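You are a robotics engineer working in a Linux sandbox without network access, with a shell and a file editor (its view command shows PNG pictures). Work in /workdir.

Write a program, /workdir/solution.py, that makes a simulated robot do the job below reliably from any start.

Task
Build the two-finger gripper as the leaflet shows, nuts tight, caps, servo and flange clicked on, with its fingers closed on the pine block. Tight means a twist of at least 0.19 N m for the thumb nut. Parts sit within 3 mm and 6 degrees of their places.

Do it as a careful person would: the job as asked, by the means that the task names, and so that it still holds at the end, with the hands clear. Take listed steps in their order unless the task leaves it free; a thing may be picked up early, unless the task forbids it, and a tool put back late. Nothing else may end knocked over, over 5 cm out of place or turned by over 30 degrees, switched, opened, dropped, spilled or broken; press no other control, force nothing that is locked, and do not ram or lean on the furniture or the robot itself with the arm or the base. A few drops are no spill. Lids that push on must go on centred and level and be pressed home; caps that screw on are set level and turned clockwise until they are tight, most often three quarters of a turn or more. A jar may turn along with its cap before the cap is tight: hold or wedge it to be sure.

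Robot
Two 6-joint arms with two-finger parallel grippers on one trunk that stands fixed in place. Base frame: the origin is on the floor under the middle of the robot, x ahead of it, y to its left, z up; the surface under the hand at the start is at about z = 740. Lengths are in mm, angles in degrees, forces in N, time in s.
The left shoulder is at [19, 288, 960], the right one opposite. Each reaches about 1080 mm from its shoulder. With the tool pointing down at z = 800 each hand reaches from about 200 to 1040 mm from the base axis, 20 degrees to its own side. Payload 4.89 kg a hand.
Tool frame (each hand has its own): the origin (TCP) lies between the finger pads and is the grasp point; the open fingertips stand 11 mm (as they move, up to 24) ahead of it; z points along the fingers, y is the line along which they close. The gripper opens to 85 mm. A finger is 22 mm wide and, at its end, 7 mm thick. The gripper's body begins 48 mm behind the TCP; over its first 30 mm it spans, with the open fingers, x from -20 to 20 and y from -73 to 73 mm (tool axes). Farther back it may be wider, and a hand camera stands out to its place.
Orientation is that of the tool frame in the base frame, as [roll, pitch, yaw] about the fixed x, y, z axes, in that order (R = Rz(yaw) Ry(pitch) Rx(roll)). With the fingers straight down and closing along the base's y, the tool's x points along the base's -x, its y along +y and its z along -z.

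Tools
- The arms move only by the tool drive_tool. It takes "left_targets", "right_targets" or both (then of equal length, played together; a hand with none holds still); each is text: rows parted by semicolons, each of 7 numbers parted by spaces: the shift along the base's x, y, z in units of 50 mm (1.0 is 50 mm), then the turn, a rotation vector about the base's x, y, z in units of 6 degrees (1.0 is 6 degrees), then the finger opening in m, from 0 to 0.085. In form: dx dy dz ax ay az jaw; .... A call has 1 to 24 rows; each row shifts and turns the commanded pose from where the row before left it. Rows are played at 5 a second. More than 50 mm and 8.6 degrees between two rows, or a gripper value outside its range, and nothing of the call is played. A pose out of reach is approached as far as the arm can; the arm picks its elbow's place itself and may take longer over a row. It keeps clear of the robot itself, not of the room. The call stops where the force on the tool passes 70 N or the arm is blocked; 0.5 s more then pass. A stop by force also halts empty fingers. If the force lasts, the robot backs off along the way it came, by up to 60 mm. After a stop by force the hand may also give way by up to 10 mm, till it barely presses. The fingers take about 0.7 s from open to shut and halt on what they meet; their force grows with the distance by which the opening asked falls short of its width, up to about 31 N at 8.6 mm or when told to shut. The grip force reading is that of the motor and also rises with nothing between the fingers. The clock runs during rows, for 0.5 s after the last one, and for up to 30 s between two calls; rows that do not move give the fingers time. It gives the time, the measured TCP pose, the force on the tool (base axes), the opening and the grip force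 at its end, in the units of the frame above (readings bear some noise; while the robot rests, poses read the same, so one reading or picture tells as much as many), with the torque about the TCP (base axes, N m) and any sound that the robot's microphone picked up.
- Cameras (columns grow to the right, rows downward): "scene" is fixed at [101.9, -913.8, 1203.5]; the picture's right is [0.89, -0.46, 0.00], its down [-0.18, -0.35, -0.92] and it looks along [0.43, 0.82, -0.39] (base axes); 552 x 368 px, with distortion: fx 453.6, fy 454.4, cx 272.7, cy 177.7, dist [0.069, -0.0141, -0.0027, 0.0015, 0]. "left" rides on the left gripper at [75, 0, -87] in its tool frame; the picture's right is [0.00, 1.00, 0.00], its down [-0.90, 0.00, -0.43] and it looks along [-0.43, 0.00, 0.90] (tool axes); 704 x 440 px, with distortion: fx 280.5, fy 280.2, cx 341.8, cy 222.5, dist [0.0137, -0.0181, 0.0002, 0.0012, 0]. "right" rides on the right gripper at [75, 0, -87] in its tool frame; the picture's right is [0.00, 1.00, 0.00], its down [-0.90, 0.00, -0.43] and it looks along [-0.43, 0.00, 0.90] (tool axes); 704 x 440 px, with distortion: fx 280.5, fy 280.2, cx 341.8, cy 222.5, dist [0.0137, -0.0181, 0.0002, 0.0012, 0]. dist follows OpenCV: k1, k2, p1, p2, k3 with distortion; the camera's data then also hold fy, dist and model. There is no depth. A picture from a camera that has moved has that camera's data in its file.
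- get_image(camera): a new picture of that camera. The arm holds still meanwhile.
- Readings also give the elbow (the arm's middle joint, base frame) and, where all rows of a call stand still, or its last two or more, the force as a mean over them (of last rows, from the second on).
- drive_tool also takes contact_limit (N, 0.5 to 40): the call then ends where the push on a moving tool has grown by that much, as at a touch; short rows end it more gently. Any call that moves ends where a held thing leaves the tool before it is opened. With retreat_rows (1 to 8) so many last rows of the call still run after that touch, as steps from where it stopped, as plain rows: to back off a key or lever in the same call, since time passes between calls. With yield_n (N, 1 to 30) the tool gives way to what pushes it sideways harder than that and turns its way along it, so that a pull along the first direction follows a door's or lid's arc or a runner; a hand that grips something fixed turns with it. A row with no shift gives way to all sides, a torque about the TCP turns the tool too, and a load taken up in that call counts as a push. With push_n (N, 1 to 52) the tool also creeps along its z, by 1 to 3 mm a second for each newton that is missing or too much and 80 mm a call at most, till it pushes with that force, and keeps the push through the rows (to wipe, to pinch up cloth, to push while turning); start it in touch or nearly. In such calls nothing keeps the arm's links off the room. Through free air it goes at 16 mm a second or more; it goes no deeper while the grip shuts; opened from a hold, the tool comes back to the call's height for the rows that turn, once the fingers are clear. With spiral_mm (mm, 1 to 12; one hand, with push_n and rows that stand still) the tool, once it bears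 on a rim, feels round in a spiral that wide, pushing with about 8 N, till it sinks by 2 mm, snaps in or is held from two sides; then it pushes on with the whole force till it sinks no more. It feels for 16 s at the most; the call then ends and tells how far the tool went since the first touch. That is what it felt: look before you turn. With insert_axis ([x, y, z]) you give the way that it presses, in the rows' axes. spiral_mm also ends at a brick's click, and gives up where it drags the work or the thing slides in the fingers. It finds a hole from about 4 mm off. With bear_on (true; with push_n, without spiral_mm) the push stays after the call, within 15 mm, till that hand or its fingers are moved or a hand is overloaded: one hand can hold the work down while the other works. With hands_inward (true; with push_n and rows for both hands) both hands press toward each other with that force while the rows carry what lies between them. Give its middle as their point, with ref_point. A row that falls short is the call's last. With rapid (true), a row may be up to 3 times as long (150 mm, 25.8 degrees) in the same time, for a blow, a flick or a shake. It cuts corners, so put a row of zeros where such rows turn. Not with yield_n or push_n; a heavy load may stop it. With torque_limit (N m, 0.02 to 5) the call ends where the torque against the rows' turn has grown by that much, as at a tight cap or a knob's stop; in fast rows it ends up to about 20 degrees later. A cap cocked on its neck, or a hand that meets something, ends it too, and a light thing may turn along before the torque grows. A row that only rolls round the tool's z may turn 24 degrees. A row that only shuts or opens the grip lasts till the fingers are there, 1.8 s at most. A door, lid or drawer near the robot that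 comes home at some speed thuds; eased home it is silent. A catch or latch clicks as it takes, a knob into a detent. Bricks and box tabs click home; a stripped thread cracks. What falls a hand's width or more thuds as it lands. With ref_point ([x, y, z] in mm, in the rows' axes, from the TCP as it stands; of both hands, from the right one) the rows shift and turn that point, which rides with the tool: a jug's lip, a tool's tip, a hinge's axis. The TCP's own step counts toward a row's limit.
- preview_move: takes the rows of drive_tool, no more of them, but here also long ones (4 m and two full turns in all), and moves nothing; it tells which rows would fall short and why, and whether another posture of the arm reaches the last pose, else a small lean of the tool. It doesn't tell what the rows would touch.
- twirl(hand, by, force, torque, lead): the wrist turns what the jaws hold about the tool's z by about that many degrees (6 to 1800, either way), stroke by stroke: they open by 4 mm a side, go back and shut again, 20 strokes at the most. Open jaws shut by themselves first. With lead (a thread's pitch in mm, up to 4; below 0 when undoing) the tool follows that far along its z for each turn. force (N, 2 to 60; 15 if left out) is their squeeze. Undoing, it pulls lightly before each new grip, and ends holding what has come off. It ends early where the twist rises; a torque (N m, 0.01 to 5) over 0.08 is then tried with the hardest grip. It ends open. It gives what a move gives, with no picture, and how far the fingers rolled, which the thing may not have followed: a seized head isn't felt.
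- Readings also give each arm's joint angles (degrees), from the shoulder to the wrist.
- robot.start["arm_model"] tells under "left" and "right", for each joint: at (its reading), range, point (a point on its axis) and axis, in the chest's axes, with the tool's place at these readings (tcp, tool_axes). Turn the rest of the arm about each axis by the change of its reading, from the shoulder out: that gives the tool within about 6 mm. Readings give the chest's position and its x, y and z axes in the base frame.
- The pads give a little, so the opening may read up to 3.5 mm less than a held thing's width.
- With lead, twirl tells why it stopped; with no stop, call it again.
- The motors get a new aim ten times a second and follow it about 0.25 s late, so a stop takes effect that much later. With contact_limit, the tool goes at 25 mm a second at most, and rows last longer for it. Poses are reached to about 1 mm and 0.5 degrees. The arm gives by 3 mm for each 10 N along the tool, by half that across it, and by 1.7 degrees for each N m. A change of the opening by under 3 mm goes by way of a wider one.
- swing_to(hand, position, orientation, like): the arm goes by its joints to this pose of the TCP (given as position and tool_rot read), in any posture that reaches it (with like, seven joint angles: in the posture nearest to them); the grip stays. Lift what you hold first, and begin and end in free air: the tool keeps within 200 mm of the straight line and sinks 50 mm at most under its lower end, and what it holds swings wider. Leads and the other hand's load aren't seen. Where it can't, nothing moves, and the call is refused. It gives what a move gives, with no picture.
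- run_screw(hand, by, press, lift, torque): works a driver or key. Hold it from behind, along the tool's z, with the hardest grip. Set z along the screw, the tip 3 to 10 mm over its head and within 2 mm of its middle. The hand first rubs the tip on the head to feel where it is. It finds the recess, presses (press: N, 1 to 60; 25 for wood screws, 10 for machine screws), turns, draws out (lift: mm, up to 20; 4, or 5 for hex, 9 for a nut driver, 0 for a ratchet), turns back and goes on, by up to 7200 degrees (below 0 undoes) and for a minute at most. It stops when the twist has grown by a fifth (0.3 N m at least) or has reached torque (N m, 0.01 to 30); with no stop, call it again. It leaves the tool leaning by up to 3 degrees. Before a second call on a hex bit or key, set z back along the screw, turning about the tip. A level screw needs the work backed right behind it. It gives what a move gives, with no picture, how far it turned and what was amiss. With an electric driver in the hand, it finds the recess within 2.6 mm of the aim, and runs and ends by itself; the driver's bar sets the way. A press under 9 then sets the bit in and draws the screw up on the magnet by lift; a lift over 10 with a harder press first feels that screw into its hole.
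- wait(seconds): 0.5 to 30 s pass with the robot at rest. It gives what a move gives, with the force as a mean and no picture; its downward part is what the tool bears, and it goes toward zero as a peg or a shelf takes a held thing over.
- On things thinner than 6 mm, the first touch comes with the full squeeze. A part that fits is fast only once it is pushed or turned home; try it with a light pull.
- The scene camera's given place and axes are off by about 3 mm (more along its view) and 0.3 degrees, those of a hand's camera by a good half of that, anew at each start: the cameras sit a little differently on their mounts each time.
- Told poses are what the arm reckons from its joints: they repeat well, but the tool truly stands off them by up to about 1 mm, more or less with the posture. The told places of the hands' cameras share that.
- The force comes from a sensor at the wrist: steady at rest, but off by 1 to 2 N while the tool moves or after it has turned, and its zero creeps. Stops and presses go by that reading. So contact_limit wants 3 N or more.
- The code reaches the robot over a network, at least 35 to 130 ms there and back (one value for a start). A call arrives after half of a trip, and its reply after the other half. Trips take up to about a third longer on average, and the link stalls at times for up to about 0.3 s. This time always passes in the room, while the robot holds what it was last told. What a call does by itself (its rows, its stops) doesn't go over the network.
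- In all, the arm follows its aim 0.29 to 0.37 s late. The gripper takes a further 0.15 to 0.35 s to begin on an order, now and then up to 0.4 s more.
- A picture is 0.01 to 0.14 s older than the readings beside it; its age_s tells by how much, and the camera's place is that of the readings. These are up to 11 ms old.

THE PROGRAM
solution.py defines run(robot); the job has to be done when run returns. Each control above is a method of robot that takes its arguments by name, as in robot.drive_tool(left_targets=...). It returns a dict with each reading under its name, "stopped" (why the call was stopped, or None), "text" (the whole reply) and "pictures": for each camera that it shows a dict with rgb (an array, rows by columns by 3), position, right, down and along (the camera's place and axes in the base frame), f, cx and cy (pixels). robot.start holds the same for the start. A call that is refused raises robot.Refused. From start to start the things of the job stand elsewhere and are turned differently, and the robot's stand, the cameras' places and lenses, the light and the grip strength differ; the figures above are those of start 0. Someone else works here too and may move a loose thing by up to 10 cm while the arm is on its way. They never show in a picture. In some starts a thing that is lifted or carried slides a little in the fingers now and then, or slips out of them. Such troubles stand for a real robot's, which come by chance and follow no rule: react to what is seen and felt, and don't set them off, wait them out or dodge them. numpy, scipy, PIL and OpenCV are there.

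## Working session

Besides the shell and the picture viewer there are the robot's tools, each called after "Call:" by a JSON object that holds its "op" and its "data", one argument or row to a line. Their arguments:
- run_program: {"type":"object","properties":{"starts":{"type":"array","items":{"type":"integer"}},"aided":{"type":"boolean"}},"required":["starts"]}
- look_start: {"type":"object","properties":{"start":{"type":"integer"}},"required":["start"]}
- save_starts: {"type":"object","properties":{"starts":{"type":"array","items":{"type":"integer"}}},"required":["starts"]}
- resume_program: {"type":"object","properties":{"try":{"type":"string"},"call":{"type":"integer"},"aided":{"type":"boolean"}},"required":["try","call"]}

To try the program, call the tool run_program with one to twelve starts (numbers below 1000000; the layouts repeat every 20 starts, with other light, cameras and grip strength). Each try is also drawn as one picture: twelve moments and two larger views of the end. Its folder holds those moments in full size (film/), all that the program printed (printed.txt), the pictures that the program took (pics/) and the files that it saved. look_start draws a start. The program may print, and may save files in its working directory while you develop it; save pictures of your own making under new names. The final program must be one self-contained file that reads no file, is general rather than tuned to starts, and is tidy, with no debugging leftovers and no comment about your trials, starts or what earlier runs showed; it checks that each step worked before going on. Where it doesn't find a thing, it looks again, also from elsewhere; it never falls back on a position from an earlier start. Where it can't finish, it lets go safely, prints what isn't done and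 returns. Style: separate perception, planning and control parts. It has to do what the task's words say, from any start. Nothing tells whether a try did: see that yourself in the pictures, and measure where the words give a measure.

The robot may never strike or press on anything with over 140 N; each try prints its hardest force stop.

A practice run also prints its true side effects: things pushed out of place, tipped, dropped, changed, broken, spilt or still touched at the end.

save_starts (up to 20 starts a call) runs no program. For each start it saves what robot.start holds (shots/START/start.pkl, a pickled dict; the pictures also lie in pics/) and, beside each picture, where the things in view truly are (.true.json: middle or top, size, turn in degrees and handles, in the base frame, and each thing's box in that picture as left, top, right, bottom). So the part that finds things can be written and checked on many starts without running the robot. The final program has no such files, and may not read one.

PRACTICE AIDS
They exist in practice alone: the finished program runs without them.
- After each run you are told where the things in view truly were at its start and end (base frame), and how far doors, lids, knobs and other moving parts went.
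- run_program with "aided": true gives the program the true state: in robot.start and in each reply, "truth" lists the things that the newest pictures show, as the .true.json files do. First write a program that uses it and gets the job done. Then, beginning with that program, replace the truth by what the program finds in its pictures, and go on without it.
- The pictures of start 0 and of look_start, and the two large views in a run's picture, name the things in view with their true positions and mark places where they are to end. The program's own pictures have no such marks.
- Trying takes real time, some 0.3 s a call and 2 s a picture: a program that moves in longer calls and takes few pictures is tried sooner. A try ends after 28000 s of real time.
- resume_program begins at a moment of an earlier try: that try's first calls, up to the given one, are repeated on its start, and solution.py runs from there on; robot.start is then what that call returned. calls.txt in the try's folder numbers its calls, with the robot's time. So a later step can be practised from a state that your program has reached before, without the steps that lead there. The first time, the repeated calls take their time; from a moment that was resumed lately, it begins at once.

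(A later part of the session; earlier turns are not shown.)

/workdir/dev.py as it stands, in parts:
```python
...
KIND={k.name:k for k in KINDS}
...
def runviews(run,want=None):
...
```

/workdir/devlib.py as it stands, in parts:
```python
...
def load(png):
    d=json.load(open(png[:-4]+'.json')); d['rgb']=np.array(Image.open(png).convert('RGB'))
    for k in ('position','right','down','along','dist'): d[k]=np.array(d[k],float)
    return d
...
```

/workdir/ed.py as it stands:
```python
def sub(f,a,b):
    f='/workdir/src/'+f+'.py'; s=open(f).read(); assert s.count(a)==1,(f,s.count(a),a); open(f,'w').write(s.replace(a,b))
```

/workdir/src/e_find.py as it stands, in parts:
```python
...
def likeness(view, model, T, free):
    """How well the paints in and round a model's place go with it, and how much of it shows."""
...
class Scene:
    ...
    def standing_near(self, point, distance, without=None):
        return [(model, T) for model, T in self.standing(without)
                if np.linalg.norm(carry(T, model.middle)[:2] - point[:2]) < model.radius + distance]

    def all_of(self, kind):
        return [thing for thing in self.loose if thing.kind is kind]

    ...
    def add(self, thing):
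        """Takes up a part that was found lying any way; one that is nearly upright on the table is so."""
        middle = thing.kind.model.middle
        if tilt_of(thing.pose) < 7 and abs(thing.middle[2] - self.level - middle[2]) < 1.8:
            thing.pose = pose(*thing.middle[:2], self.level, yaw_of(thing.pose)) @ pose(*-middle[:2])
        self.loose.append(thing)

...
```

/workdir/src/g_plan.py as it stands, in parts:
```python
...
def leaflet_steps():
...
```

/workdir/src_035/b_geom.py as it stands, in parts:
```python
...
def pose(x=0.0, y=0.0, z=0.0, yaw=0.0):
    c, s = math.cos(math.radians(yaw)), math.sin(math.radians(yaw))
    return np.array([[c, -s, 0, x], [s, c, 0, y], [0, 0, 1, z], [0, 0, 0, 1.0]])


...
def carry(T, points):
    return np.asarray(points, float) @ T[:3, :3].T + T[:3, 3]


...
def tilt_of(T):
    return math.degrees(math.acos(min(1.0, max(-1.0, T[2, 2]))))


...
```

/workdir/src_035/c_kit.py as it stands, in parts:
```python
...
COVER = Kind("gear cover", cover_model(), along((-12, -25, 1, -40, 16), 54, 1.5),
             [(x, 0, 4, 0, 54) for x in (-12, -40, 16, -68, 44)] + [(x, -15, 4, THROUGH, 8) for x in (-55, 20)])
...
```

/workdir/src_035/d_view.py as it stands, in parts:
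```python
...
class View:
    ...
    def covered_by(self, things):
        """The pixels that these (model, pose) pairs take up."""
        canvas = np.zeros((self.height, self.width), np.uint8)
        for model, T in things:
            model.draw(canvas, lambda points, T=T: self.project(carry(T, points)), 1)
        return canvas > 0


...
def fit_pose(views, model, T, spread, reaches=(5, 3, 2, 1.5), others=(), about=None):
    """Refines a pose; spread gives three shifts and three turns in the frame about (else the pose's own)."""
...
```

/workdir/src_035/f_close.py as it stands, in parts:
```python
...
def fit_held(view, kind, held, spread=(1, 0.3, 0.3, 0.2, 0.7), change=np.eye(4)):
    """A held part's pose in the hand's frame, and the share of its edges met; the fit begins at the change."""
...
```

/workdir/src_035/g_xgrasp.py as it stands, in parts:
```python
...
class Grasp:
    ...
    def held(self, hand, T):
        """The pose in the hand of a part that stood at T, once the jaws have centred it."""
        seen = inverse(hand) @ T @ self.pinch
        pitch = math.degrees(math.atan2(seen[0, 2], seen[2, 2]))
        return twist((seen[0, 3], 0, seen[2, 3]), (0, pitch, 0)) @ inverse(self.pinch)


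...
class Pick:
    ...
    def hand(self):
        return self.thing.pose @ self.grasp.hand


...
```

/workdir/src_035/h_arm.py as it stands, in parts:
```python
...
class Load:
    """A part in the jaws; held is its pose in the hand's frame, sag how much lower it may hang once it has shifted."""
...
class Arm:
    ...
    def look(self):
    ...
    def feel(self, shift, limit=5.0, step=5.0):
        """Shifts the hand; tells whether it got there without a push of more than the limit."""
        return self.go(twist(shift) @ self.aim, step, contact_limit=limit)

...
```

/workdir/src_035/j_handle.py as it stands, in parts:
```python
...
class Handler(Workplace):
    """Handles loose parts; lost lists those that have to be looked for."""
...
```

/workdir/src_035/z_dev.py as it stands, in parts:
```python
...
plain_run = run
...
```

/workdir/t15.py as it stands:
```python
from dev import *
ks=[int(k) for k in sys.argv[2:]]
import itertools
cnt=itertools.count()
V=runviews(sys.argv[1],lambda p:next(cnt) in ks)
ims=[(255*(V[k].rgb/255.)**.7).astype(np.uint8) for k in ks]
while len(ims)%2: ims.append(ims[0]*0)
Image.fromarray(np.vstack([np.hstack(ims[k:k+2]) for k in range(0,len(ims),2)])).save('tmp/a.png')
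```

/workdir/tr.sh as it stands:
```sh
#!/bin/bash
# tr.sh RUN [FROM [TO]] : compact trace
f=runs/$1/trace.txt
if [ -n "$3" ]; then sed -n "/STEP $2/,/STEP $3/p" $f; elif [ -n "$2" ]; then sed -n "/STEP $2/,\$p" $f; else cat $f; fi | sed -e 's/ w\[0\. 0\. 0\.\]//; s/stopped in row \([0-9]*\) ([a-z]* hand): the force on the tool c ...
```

View /workdir/tmp/a.png

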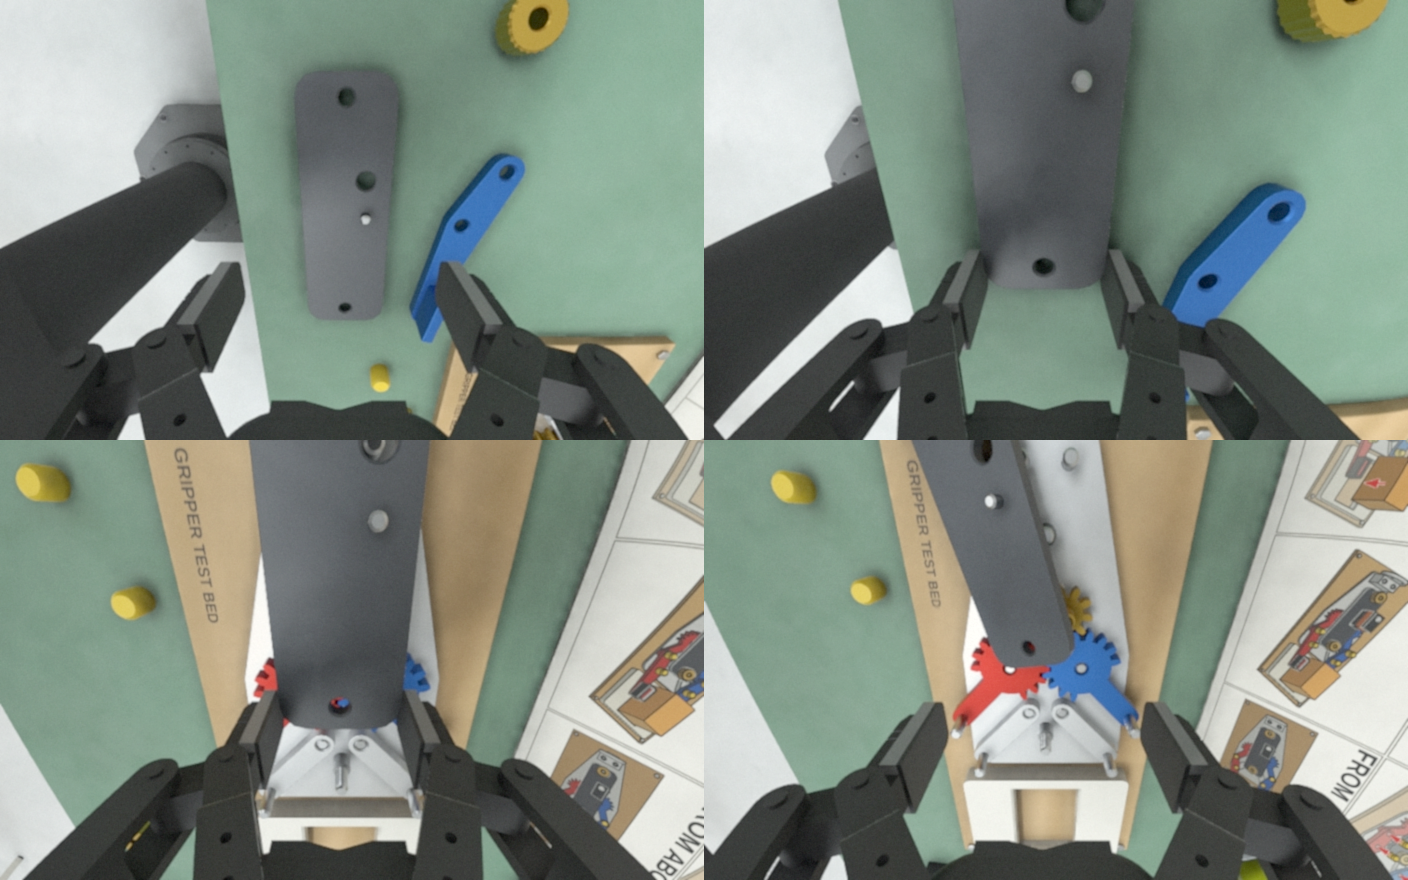

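```bash
cd /workdir; export OMP_NUM_THREADS=1; grep -n "GRADE" src/*.py | head; sed -n '/^def likeness/,/^$/p' src/*.py; cat > t42.py <<'E'
from dev import *
import multiprocessing as mp
steps={s.name:s for s in leaflet_steps()}
def one(run):
    V=runviews(run,lambda p:'approach' in p['caller'][:2] or p['caller'][0]=='take'); out=[]
    for k,v in enumerate(V):
        if v is None or v.meta['caller'][1]!='approach' or v.meta['step'] not in steps: continue
        S=v.scene; kind=steps[v.meta['step']].kind
        things=S.all_of(kind)
        if not things: continue
        tgt=carry(v.hand,(0,0,-75)); th=min(things,key=lambda t:np.linalg.norm(t.middle-tgt))
        model,middle=kind.model,th.middle
        beside=S.standing_near(middle,model.radius+130,th); free=v.free&~v.covered_by(beside)
        vis=likeness(v,model,th.pose,free)[1]
        spread=(5,5,0,0,0,8 if kind.period or tilt_of(th.pose)>20 else 0)
        T,sup=fit_pose([v],model,th.pose,spread,others=beside,about=pose(*middle)); lk=likeness(v,model,T,free)[0]
        nxt=V[k+1] if k+1<len(V) else None
        hs=None
        tr=open(f'runs/{run}/trace.txt').read().split('\n')
        if nxt is not None and nxt.meta['caller'][0]=='take':
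            i=next(i for i,l in enumerate(tr) if f'LOOK {k+1} ' in l); hs=float(tr[i+1].split()[-1])
        out.append((run,k,kind.name,vis,lk,sup,hs,tilt_of(th.pose),np.linalg.norm(carry(T,model.middle)-middle)))
    return out
runs=[r.split('/')[-1] for r in sorted(glob.glob('runs/03[0467]_start*'))]
with mp.Pool(2) as P: R=sum(P.map(one,runs),[])
pickle.dump(R,open('tmp/grades.pkl','wb')); print(len(R))
E
time python t42.py; python - <<'E'
import pickle,numpy as np
R=pickle.load(open('/workdir/tmp/grades.pkl','rb'))
for r in sorted(R,key=lambda r:r[4]+r[5])[:70]: print(r[0],r[1],r[2],'vis %.2f lk %.2f sup %.2f grade %.2f'%(r[3],r[4],r[5],(r[4]+r[5])/2),'held',r[6],'tilt %.0f moved %.1f'%r[7:])
print('low held'); 
for r in sorted([r for r in R if r[6] is not None],key=lambda r:r[6])[:8]: print(r[0],r[1],r[2],'vis %.2f lk %.2f sup %.2f grade %.2f'%(r[3],r[4],r[5],(r[4]+r[5])/2),'held',r[6],'tilt %.0f moved %.1f'%r[7:])
print('low vis',[(r[0],r[1],r[2],round(r[3],2),r[6]) for r in R if r[3]<=0.6])
E
```

```text
src/e_find.py:5:GONE_GRADE, FAIR_GRADE, SURE_GRADE = 0.38, 0.54, 0.7
src/e_find.py:203:            if grade is not None and grade < GONE_GRADE:
src/e_find.py:219:                if grade > SURE_GRADE:
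src/e_find.py:221:                elif grade > FAIR_GRADE:
def likeness(view, model, T, free):
    """How well the paints in and round a model's place go with it, and how much of it shows."""
    uv = view.project(carry(T, model.corners))
    low, high = np.floor(uv.min(0)).astype(int) - 5, np.ceil(uv.max(0)).astype(int) + 6
    if (high < 0).any() or (low > (view.width, view.height)).any() or (high - low).max() > 1200:
        return 0.0, 0.0
    stencil = model.draw(np.zeros((high - low)[::-1], np.uint8), lambda points: view.project(carry(T, points)) - low)
    body, ring = body_and_ring(stencil)
    grid = np.stack(np.meshgrid(np.arange(low[0], high[0]), np.arange(low[1], high[1])), -1)
    shown = view.shows(grid, 1, free)
    if (body & shown).sum() < 20:
        return 0.0, 0.0
    shares = [(paint, sample(view.paints[paint], grid)) for paint in model.paints]
    inside = sum(share[(stencil == paint) & shown].sum() for paint, share in shares) / (body & shown).sum()
    around = shares[0][1][ring & shown].sum() / max((ring & shown).sum(), 1)
    return float(inside - around), float((body & shown).sum() / body.sum())

1010
030_start86 100 pine block vis 1.00 lk 0.00 sup 0.02 grade 0.01 held None tilt 0 moved 0.5
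036_start120 64 flange vis 1.00 lk 0.00 sup 0.02 grade 0.01 held None tilt 0 moved 0.6
037_start126 28 plain link vis 1.00 lk 0.00 sup 0.03 grade 0.01 held None tilt 0 moved 0.5
034_start96 72 pivot cap vis 1.00 lk 0.00 sup 0.04 grade 0.02 held None tilt 0 moved 0.9
034_start92 52 servo vis 0.97 lk 0.00 sup 0.04 grade 0.02 held None tilt 0 moved 1.4
030_start85 16 red gear link vis 1.00 lk 0.00 sup 0.04 grade 0.02 held None tilt 0 moved 1.4
037_start133 40 thumb nut vis 1.00 lk 0.00 sup 0.06 grade 0.03 held None tilt 0 moved 0.8
030_start79 48 flange vis 0.72 lk 0.00 sup 0.14 grade 0.07 held None tilt 0 moved 1.3
030_start79 57 flange vis 0.00 lk 0.00 sup 0.68 grade 0.34 held 0.61 tilt 0 moved 0.4
034_start97 58 drive pinion vis 0.00 lk 0.00 sup 0.74 grade 0.37 held 0.73 tilt 1 moved 0.4
037_start126 39 drive pinion vis 1.00 lk 0.47 sup 0.34 grade 0.41 held 0.28 tilt 0 moved 0.3
034_start99 48 flange vis 0.73 lk 0.41 sup 0.53 grade 0.47 held 0.73 tilt 0 moved 1.3
036_start117 76 thumb nut vis 0.58 lk 0.49 sup 0.71 grade 0.60 held 0.42 tilt 93 moved 0.1
030_start86 48 thumb nut vis 1.00 lk 0.61 sup 0.60 grade 0.61 held 0.75 tilt 0 moved 0.5
036_start117 82 thumb nut vis 1.00 lk 0.60 sup 0.64 grade 0.62 held 0.73 tilt 0 moved 0.4
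036_start112 48 thumb nut vis 1.00 lk 0.65 sup 0.60 grade 0.63 held 0.77 tilt 0 moved 0.2
036_start119 48 flange vis 0.70 lk 0.61 sup 0.65 grade 0.63 held 0.79 tilt 0 moved 1.0
034_start95 46 thumb nut vis 1.00 lk 0.64 sup 0.62 grade 0.63 held 0.79 tilt 0 moved 1.0
034_start99 40 thumb nut vis 1.00 lk 0.66 sup 0.60 grade 0.63 held 0.8 tilt 0 moved 0.7
037_start133 49 flange vis 1.00 lk 0.57 sup 0.69 grade 0.63 held 0.69 tilt 0 moved 0.2
037_start127 40 thumb nut vis 1.00 lk 0.64 sup 0.63 grade 0.64 held 0.83 tilt 0 moved 0.3
036_start119 40 thumb nut vis 1.00 lk 0.66 sup 0.62 grade 0.64 held 0.78 tilt 0 moved 0.5
030_start87 40 thumb nut vis 1.00 lk 0.62 sup 0.66 grade 0.64 held 0.79 tilt 0 moved 0.4
036_start120 48 thumb nut vis 1.00 lk 0.65 sup 0.63 grade 0.64 held 0.81 tilt 0 moved 0.7
036_start115 54 thumb nut vis 1.00 lk 0.65 sup 0.64 grade 0.65 held 0.77 tilt 0 moved 0.7
036_start113 48 flange vis 1.00 lk 0.63 sup 0.67 grade 0.65 held 0.62 tilt 0 moved 1.0
034_start93 48 flange vis 1.00 lk 0.62 sup 0.68 grade 0.65 held 0.65 tilt 0 moved 0.6
030_start85 41 thumb nut vis 1.00 lk 0.64 sup 0.66 grade 0.65 held 0.72 tilt 0 moved 0.7
036_start123 62 flange vis 1.00 lk 0.72 sup 0.58 grade 0.65 held 0.61 tilt 0 moved 0.7
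037_start124 114 finger pad vis 0.14 lk 0.64 sup 0.67 grade 0.66 held 0.56 tilt 1 moved 0.5
034_start92 40 thumb nut vis 1.00 lk 0.64 sup 0.68 grade 0.66 held 0.81 tilt 0 moved 0.3
036_start120 56 thumb nut vis 1.00 lk 0.66 sup 0.65 grade 0.66 held 0.82 tilt 0 moved 0.6
036_start117 60 gear cover vis 1.00 lk 0.92 sup 0.39 grade 0.66 held 0.36 tilt 0 moved 0.6
036_start112 56 thumb nut vis 1.00 lk 0.68 sup 0.64 grade 0.66 held 0.85 tilt 0 moved 0.3
036_start114 128 finger pad vis 0.94 lk 0.57 sup 0.75 grade 0.66 held 0.24 tilt 90 moved 0.3
030_start76 97 finger pad vis 0.89 lk 0.65 sup 0.67 grade 0.66 held 0.49 tilt 0 moved 0.5
030_start79 40 thumb nut vis 1.00 lk 0.67 sup 0.65 grade 0.66 held 0.76 tilt 0 moved 1.1
037_start135 54 thumb nut vis 1.00 lk 0.64 sup 0.68 grade 0.66 held 0.76 tilt 0 moved 0.4
030_start76 105 finger pad vis 0.89 lk 0.67 sup 0.66 grade 0.66 held 0.47 tilt 0 moved 0.5
034_start89 43 gear cover vis 1.00 lk 0.91 sup 0.42 grade 0.66 held 0.41 tilt 0 moved 1.2
030_start83 42 gear cover vis 1.00 lk 0.84 sup 0.49 grade 0.66 held 0.51 tilt 0 moved 0.3
037_start125 40 thumb nut vis 1.00 lk 0.63 sup 0.70 grade 0.67 held 0.71 tilt 0 moved 0.2
036_start117 64 thumb nut vis 1.00 lk 0.64 sup 0.70 grade 0.67 held 0.7 tilt 0 moved 0.4
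030_start80 94 finger pad vis 1.00 lk 0.72 sup 0.62 grade 0.67 held 0.55 tilt 0 moved 0.4
037_start125 65 servo vis 0.98 lk 0.68 sup 0.66 grade 0.67 held 0.51 tilt 92 moved 0.8
034_start91 48 gear cover vis 1.00 lk 0.92 sup 0.43 grade 0.68 held 0.41 tilt 0 moved 1.9
034_start90 40 thumb nut vis 1.00 lk 0.64 sup 0.71 grade 0.68 held 0.77 tilt 0 moved 0.5
037_start132 52 gear cover vis 1.00 lk 0.87 sup 0.48 grade 0.68 held 0.42 tilt 0 moved 0.5
037_start129 40 thumb nut vis 1.00 lk 0.67 sup 0.69 grade 0.68 held 0.78 tilt 0 moved 0.6
030_start83 46 thumb nut vis 1.00 lk 0.62 sup 0.73 grade 0.68 held 0.75 tilt 0 moved 1.0
030_start84 36 gear cover vis 1.00 lk 0.86 sup 0.50 grade 0.68 held 0.49 tilt 0 moved 0.9
036_start118 62 flange vis 1.00 lk 0.73 sup 0.63 grade 0.68 held 0.56 tilt 0 moved 0.5
034_start94 42 gear cover vis 1.00 lk 0.86 sup 0.51 grade 0.68 held 0.54 tilt 0 moved 1.0
037_start132 56 thumb nut vis 1.00 lk 0.61 sup 0.75 grade 0.68 held 0.7 tilt 0 moved 0.7
030_start87 48 flange vis 1.00 lk 0.83 sup 0.54 grade 0.68 held 0.47 tilt 0 moved 0.6
034_start98 48 flange vis 1.00 lk 0.73 sup 0.64 grade 0.68 held 0.56 tilt 0 moved 1.2
034_start94 46 thumb nut vis 1.00 lk 0.65 sup 0.72 grade 0.69 held 0.77 tilt 0 moved 0.2
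037_start132 36 gear cover vis 1.00 lk 0.88 sup 0.49 grade 0.69 held 0.43 tilt 0 moved 0.6
030_start85 49 flange vis 1.00 lk 0.80 sup 0.57 grade 0.69 held 0.57 tilt 0 moved 0.4
036_start123 46 thumb nut vis 1.00 lk 0.65 sup 0.72 grade 0.69 held 0.84 tilt 0 moved 0.7
037_start131 48 gear cover vis 1.00 lk 0.93 sup 0.45 grade 0.69 held 0.44 tilt 0 moved 0.9
037_start134 46 thumb nut vis 1.00 lk 0.66 sup 0.71 grade 0.69 held 0.83 tilt 0 moved 0.4
037_start129 48 flange vis 1.00 lk 0.83 sup 0.55 grade 0.69 held 0.51 tilt 0 moved 0.5
037_start130 40 thumb nut vis 1.00 lk 0.66 sup 0.72 grade 0.69 held 0.72 tilt 0 moved 0.1
037_start131 60 flange vis 1.00 lk 0.75 sup 0.64 grade 0.69 held 0.56 tilt 0 moved 0.4
037_start132 44 gear cover vis 1.00 lk 0.91 sup 0.47 grade 0.69 held 0.44 tilt 0 moved 0.2
037_start124 36 gear cover vis 1.00 lk 0.92 sup 0.46 grade 0.69 held 0.12 tilt 0 moved 1.5
034_start98 36 gear cover vis 1.00 lk 0.93 sup 0.45 grade 0.69 held 0.5 tilt 0 moved 0.5
037_start125 48 flange vis 1.00 lk 0.82 sup 0.57 grade 0.69 held 0.55 tilt 0 moved 0.4
037_start128 36 gear cover vis 1.00 lk 0.90 sup 0.49 grade 0.69 held 0.45 tilt 0 moved 0.9
low held
037_start124 36 gear cover vis 1.00 lk 0.92 sup 0.46 grade 0.69 held 0.12 tilt 0 moved 1.5
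036_start114 128 finger pad vis 0.94 lk 0.57 sup 0.75 grade 0.66 held 0.24 tilt 90 moved 0.3
037_start126 39 drive pinion vis 1.00 lk 0.47 sup 0.34 grade 0.41 held 0.28 tilt 0 moved 0.3
036_start117 60 gear cover vis 1.00 lk 0.92 sup 0.39 grade 0.66 held 0.36 tilt 0 moved 0.6
034_start89 43 gear cover vis 1.00 lk 0.91 sup 0.42 grade 0.66 held 0.41 tilt 0 moved 1.2
034_start91 48 gear cover vis 1.00 lk 0.92 sup 0.43 grade 0.68 held 0.41 tilt 0 moved 1.9
036_start117 76 thumb nut vis 0.58 lk 0.49 sup 0.71 grade 0.60 held 0.42 tilt 93 moved 0.1
037_start132 52 gear cover vis 1.00 lk 0.87 sup 0.48 grade 0.68 held 0.42 tilt 0 moved 0.5
low vis [('030_start79', 57, 'flange', 0.0, 0.61), ('034_start97', 58, 'drive pinion', 0.0, 0.73), ('036_start117', 52, 'gear cover', 0.18, 0.63), ('036_start117', 76, 'thumb nut', 0.58, 0.42), ('037_start124', 48, 'gear cover', 0.11, 0.74), ('037_start124', 114, 'finger pad', 0.14, 0.56)]
real	0m39.373s
user	1m12.815s
sys	0m3.007s
```

```bash
cd /workdir; export OMP_NUM_THREADS=1; cat > t43.py <<'E'
from dev import *
import multiprocessing as mp
steps={s.name:s for s in leaflet_steps()}
def one(run):
    V=runviews(run,lambda p:p['caller'][0]=='take' or 'line_up' in p['caller'][:2] or p['caller'][1]=='approach'); out=[]
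    for k,v in enumerate(V[:-1]):
        if v is None or v.meta['caller'][0]!='take': continue
        n=V[k+1]
        if n is None or not n.load or 'line_up' not in n.meta['caller'][:2]: continue
        kind=KIND[n.load['kind']]; held=n.load['held']; row=[]
        for d in (0,8,-8,20,-20,50,-50):
            h,s=fit_held(v,kind,pose(d)@held)
            row.append((s,likeness(v,kind.model,v.hand@h,v.free)[0],np.linalg.norm((h-held)[:3,3])))
        out.append((run,k,kind.name,np.array(row)))
    return out
runs=[r.split('/')[-1] for r in sorted(glob.glob('runs/03[0467]_start*'))]
with mp.Pool(2) as P: R=sum(P.map(one,runs),[])
pickle.dump(R,open('tmp/takes.pkl','wb')); print(len(R))
for name in KIND:
    A=np.array([r[3] for r in R if r[2]==name])
    if len(A): print(f'{name:15}',len(A),'valid sup',np.sort(A[:,0,0])[:4],'lk',np.sort(A[:,0,1])[:4],'| shifted sup med',np.median(A[:,1:,0],0),'lk',np.median(A[:,1:,1],0))
E
time python t43.py; python t15.py 037_start126 39 40 41 42
```

```text
883
red gear link   48 valid sup [0.66 0.67 0.68 0.71] lk [0.62 0.63 0.64 0.64] | shifted sup med [0.13 0.15 0.1  0.12 0.08 0.05] lk [ 0.13  0.2   0.26  0.11 -0.21  0.05]
blue gear link  48 valid sup [0.67 0.69 0.7  0.7 ] lk [0.65 0.65 0.67 0.73] | shifted sup med [0.19 0.18 0.09 0.07 0.06 0.05] lk [ 0.32  0.39  0.17  0.11 -0.01 -0.08]
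plain link      96 valid sup [0.74 0.75 0.75 0.77] lk [0.35 0.43 0.44 0.47] | shifted sup med [0.54 0.5  0.33 0.42 0.06 0.16] lk [ 0.42  0.62  0.22  0.51 -0.13  0.  ]
drive pinion    49 valid sup [0.29 0.62 0.63 0.63] lk [0.53 0.83 0.84 0.86] | shifted sup med [0.25 0.17 0.23 0.11 0.05 0.05] lk [ 0.01  0.45 -0.15  0.13  0.    0.  ]
gear cover      49 valid sup [0.12 0.36 0.41 0.41] lk [0.38 0.73 0.77 0.77] | shifted sup med [0.3  0.29 0.28 0.26 0.24 0.22] lk [0.6  0.68 0.55 0.54 0.42 0.42]
thumb nut       96 valid sup [0.68 0.69 0.69 0.69] lk [0.3  0.32 0.46 0.49] | shifted sup med [0.25 0.3  0.09 0.09 0.05 0.03] lk [ 0.1   0.1   0.17 -0.05  0.    0.  ]
flange          47 valid sup [0.48 0.51 0.53 0.53] lk [0.12 0.14 0.16 0.36] | shifted sup med [0.13 0.34 0.14 0.18 0.13 0.03] lk [ 0.24 -0.05  0.13  0.03  0.27  0.  ]
servo           47 valid sup [0.57 0.6  0.61 0.63] lk [0.4  0.41 0.42 0.51] | shifted sup med [0.15 0.22 0.15 0.12 0.1  0.06] lk [ 0.24  0.2   0.41  0.18 -0.45  0.05]
red finger      47 valid sup [0.6  0.63 0.66 0.67] lk [0.72 0.74 0.74 0.74] | shifted sup med [0.48 0.53 0.24 0.25 0.1  0.09] lk [0.46 0.73 0.26 0.24 0.06 0.05]
blue finger     47 valid sup [0.61 0.63 0.66 0.73] lk [0.71 0.72 0.72 0.73] | shifted sup med [0.46 0.53 0.26 0.25 0.1  0.13] lk [0.46 0.72 0.27 0.24 0.06 0.1 ]
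pivot cap       188 valid sup [0.55 0.56 0.57 0.6 ] lk [0.42 0.51 0.51 0.56] | shifted sup med [0.1  0.15 0.07 0.07 0.01 0.  ] lk [ 0.15  0.32 -0.26 -0.1   0.    0.  ]
finger pad      95 valid sup [0.44 0.47 0.5  0.55] lk [0.26 0.51 0.56 0.57] | shifted sup med [0.18 0.24 0.16 0.09 0.05 0.04] lk [ 0.32  0.55  0.23  0.34 -0.13 -0.08]
pine block      26 valid sup [0.71 0.71 0.73 0.75] lk [0.71 0.73 0.74 0.76] | shifted sup med [0.31 0.28 0.26 0.22 0.27 0.23] lk [0.3  0.68 0.19 0.55 0.25 0.2 ]
real	1m23.999s
user	2m38.738s
sys	0m2.763s
```

View /workdir/tmp/a.png

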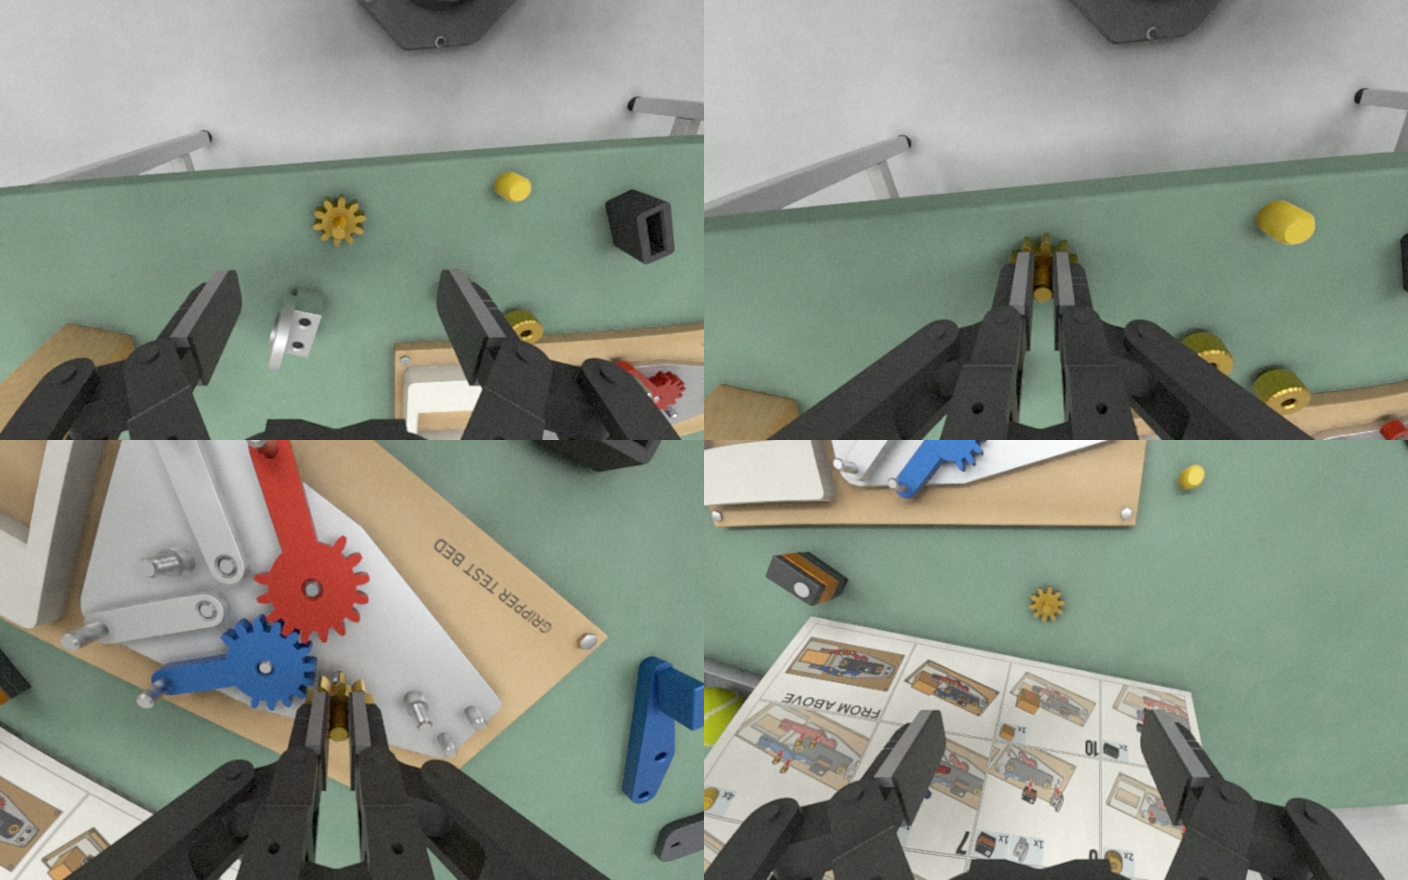

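```bash
cd /workdir; python - <<'E'
from ed import sub
sub('j_handle','''    def take(self, pick, planner):
        arm''','''    def take(self, pick, planner):
        """Grips a part and lifts it, unless it shows in the jaws otherwise than planned or is stuck."""
        arm''')
sub('j_handle','''            held = fit_held(arm.look(), thing.kind, grasp.held(arm.pose, thing.pose))[0]
            arm.load = Load(thing.kind, grasp.width, held)
            if arm.feel(''','''            held, support = fit_held(arm.look(), thing.kind, grasp.held(arm.pose, thing.pose))
            arm.load = Load(thing.kind, grasp.width, held)
            as_planned = not pick.direct or support > 0.32 - 0.04 * len(planner.failed)
            if as_planned and arm.feel(''')
E
cat > exp8.py <<'E'
def EXPERIMENT(robot):
    take, done = Handler.take, set()
    def wrong(self, pick, planner):
        if pick.direct and pick.thing.kind is COVER and len(done) < 2:
            done.add(len(done)); pick.thing.pose = pick.thing.pose @ pose((55, -28)[len(done) - 1])
        return take(self, pick, planner)
    Handler.take = wrong
    plain_run(robot)
E
cat make.py | head -30; python make.py from=037_start124:"gear cover" stop="rear thumb nut" exp=exp8.py; grep "STEP gear cover" runs/037_start124/trace.txt
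```

```text
"""make.py [final] | [stop=NAME] [from=RUN:STEP] [exp=FILE]"""
import sys,glob,pickle,base64,zlib
A=dict(a.split('=',1) if '=' in a else (a,1) for a in sys.argv[1:])
parts=[open(f).read().strip('\n') for f in sorted(glob.glob('/workdir/src/[a-y]_*.py'))]
s=parts[0]+'\n\n\n'+'\n\n\n'.join(parts[1:])+'\n'
if 'final' not in A:
    state,call='',0
    if 'from' in A:
        run,step=A['from'].split(':'); f=open(f'/workdir/runs/{run}/states.pkl','rb')
        while True:
            n,call,d=pickle.load(f)
            if n==step: break
        state=base64.b64encode(zlib.compress(pickle.dumps(d))).decode(); print('resume',run,'call',call)
    s+=f'\n\nSTATE={state!r}\nCALL0={call}\nSTOP_AT={A.get("stop")!r}\n'+open('/workdir/src/z_dev.py').read()
    if 'exp' in A: s+=open(A['exp']).read()
open('/workdir/solution.py','w').write(s); compile(s,'s','exec'); print(len(s.split('\n')),'lines')
resume 037_start124 call 150
2670 lines
STEP gear cover call 150 real 344 cpu 29
```

Call:
{"op": "resume_program", "data": {
  "try": "037_start124",
  "call": 150
}}

```text
start 124: the program ran to its end; ended at 634 s after 143 calls; force stops 0; side effects: none; picture: runs/038_start124/film.png
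truly, at the start (base frame, mm): blue gear link middle [666.0, 301.0, 754.0], turned 8.0 degrees; plain link middle [580.0, 242.0, 754.0], turned 92.0 degrees; blue finger middle [494.0, 173.0, 756.0], turned -102.0 degrees; finger pad middle [413.0, 395.0, 752.0], turned -30.0 degrees; red gear link middle [661.0, -362.0, 754.0], turned -167.0 degrees; plain link middle [457.0, -537.0, 754.0], turned -161.0 degrees; red finger middle [527.0, -455.0, 756.0], turned -87.0 degrees; finger pad middle [474.0, -343.0, 752.0], turned -13.0 degrees; drive pinion middle [415.0, -105.0, 752.0], turned 158.0 degrees; gear cover middle [420.0, 193.0, 747.0], turned -89.0 degrees; pine block middle [729.0, -537.0, 786.0], turned 39.0 degrees; pivot cap middle [451.0, 47.0, 748.0], turned 22.0 degrees; pivot cap middle [598.0, 375.0, 748.0], turned 71.0 degrees; thumb nut middle [502.0, 296.0, 749.0], turned -5.0 degrees; pivot cap middle [479.0, -11.0, 748.0], turned 174.0 degrees; pivot cap middle [475.0, -432.0, 748.0], turned -18.0 degrees
truly, at the end (base frame, mm): blue gear link middle [631.0, -73.0, 770.0], turned -48.0 degrees; plain link middle [626.0, -117.0, 770.0], turned -48.0 degrees; blue finger middle [494.0, 173.0, 756.0], turned -102.0 degrees; finger pad middle [413.0, 395.0, 752.0], turned -30.0 degrees; red gear link middle [559.0, -73.0, 770.0], turned -132.0 degrees; plain link middle [564.0, -117.0, 770.0], turned -132.0 degrees; red finger middle [527.0, -455.0, 756.0], turned -87.0 degrees; finger pad middle [474.0, -343.0, 752.0], turned -13.0 degrees; drive pinion middle [607.0, -23.0, 768.0], turned 154.0 degrees; gear cover middle [595.0, -48.0, 774.0], turned -90.0 degrees; pine block middle [729.0, -537.0, 786.0], turned 39.0 degrees; pivot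 cap middle [451.0, 47.0, 748.0], turned 22.0 degrees; pivot cap middle [598.0, 375.0, 748.0], turned 71.0 degrees; thumb nut middle [502.0, 296.0, 749.0], turned -5.0 degrees; pivot cap middle [479.0, -11.0, 748.0], turned 174.0 degrees; pivot cap middle [475.0, -432.0, 748.0], turned -18.0 degrees
calls 293 step rear thumb nut real 782
```

```bash
cd /workdir; r=$(ls -t runs | head -1); echo $r; W=170 ./tr.sh $r | grep "hunt \|pick\|held\|mounted\|TROUBLE\|follow\|Error"
```

```text
038_start124
 pick left [419.22 192.17 747.02] yaw -89 tilt 0 cost 4.5 gap 6 pinch [-12. 0. 1.5] 0 
 pick left [420.52 192.76 747.02] yaw -89 tilt 0 cost 0.8 gap 6 pinch [-12. 0. 1.5] 0 
TROUBLE 161 the gear cover couldn't be taken
 hunt gear cover site [421.13 137.76] -> [419.25 266.53 747.19] bed [-325.97 -177.26 7.58] tilt 0 low 0.0 grade 0.79
 hunt gear cover site [419.25 266.53] -> [418.84 266.43 746.97] bed [-325.87 -177.67 7.35] tilt 0 low -0.2 grade 0.77
 pick left [418.84 266.43 747.02] yaw -89 tilt 0 cost 4.3 gap 6 pinch [-12. 0. 1.5] 0 
 pick left [418.96 266.68 747.02] yaw -89 tilt 0 cost 0.8 gap 6 pinch [-12. 0. 1.5] 0 
 held [-0.12 -0.13 -0.12 -0.01 -0.06 0.1 ] 0.19
TROUBLE 199 the gear cover couldn't be taken
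 hunt gear cover site [418.67 294.67] -> [418.6 266.41 747.08] bed [-325.86 -177.92 7.46] tilt 0 low -0.0 grade 0.79
 pick left [418.6 266.41 747.02] yaw -89 tilt 0 cost 4.3 gap 6 pinch [-12. 0. 1.5] 0 
 pick left [418.91 266.51 747.02] yaw -89 tilt 0 cost 0.8 gap 6 pinch [-12. 0. 1.5] 0 
 held [ 0.18 -0.07 0.01 -0.02 -0.14 0.16] 0.43
TROUBLE 226 the gear cover has slipped
 hunt gear cover site [591.93 59.35] -> [597.05 11.53 789.54] bed [-71.36 1.09 49.93] tilt 3 low 38.3 grade 0.65
 pick left [597.05 11.53 789.54] yaw -108 tilt 0 cost 32.9 gap 6 pinch [-67.84 0. 1. ] 0 RELAY
 pick left [597.05 11.53 789.54] yaw -108 tilt 0 cost 32.3 gap 6 pinch [-67.84 0. 1. ] 0 RELAY
 held [ 0.76 -0.16 -0.22 -0. -0.05 -0.51] 0.74
TROUBLE 251 the gear cover was put down
 hunt gear cover site [720.58 451.06] -> [719.78 451.29 747.02] bed [-511.38 122.86 7.41] tilt 0 low 0.0 grade 0.75
 pick left [719.78 451.29 747.02] yaw -30 tilt 0 cost 7.5 gap 6 pinch [-12. 0. 1.5] 0 
 pick left [719.82 451.17 747.02] yaw -29 tilt 0 cost 4.8 gap 6 pinch [-12. 0. 1.5] 0 
 held [ 0.09 0.02 0.06 -0.01 0.02 -0.1 ] 0.52
 held [ 0.44 0.45 -1.7 -0.01 0.25 0.28] 0.34
 followed [ 0.22 -0.09 -4.84 0.01 0.18 -0.13] 0.76
 mounted gear cover [ 0.51 0.5 27.2 ] -0.02 was [ 0. 0. 27.2] 0.00 0.74
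```

```bash
cd /workdir; python make.py; rm -rf src_039; cp -r src src_039
```

```text
2662 lines
```

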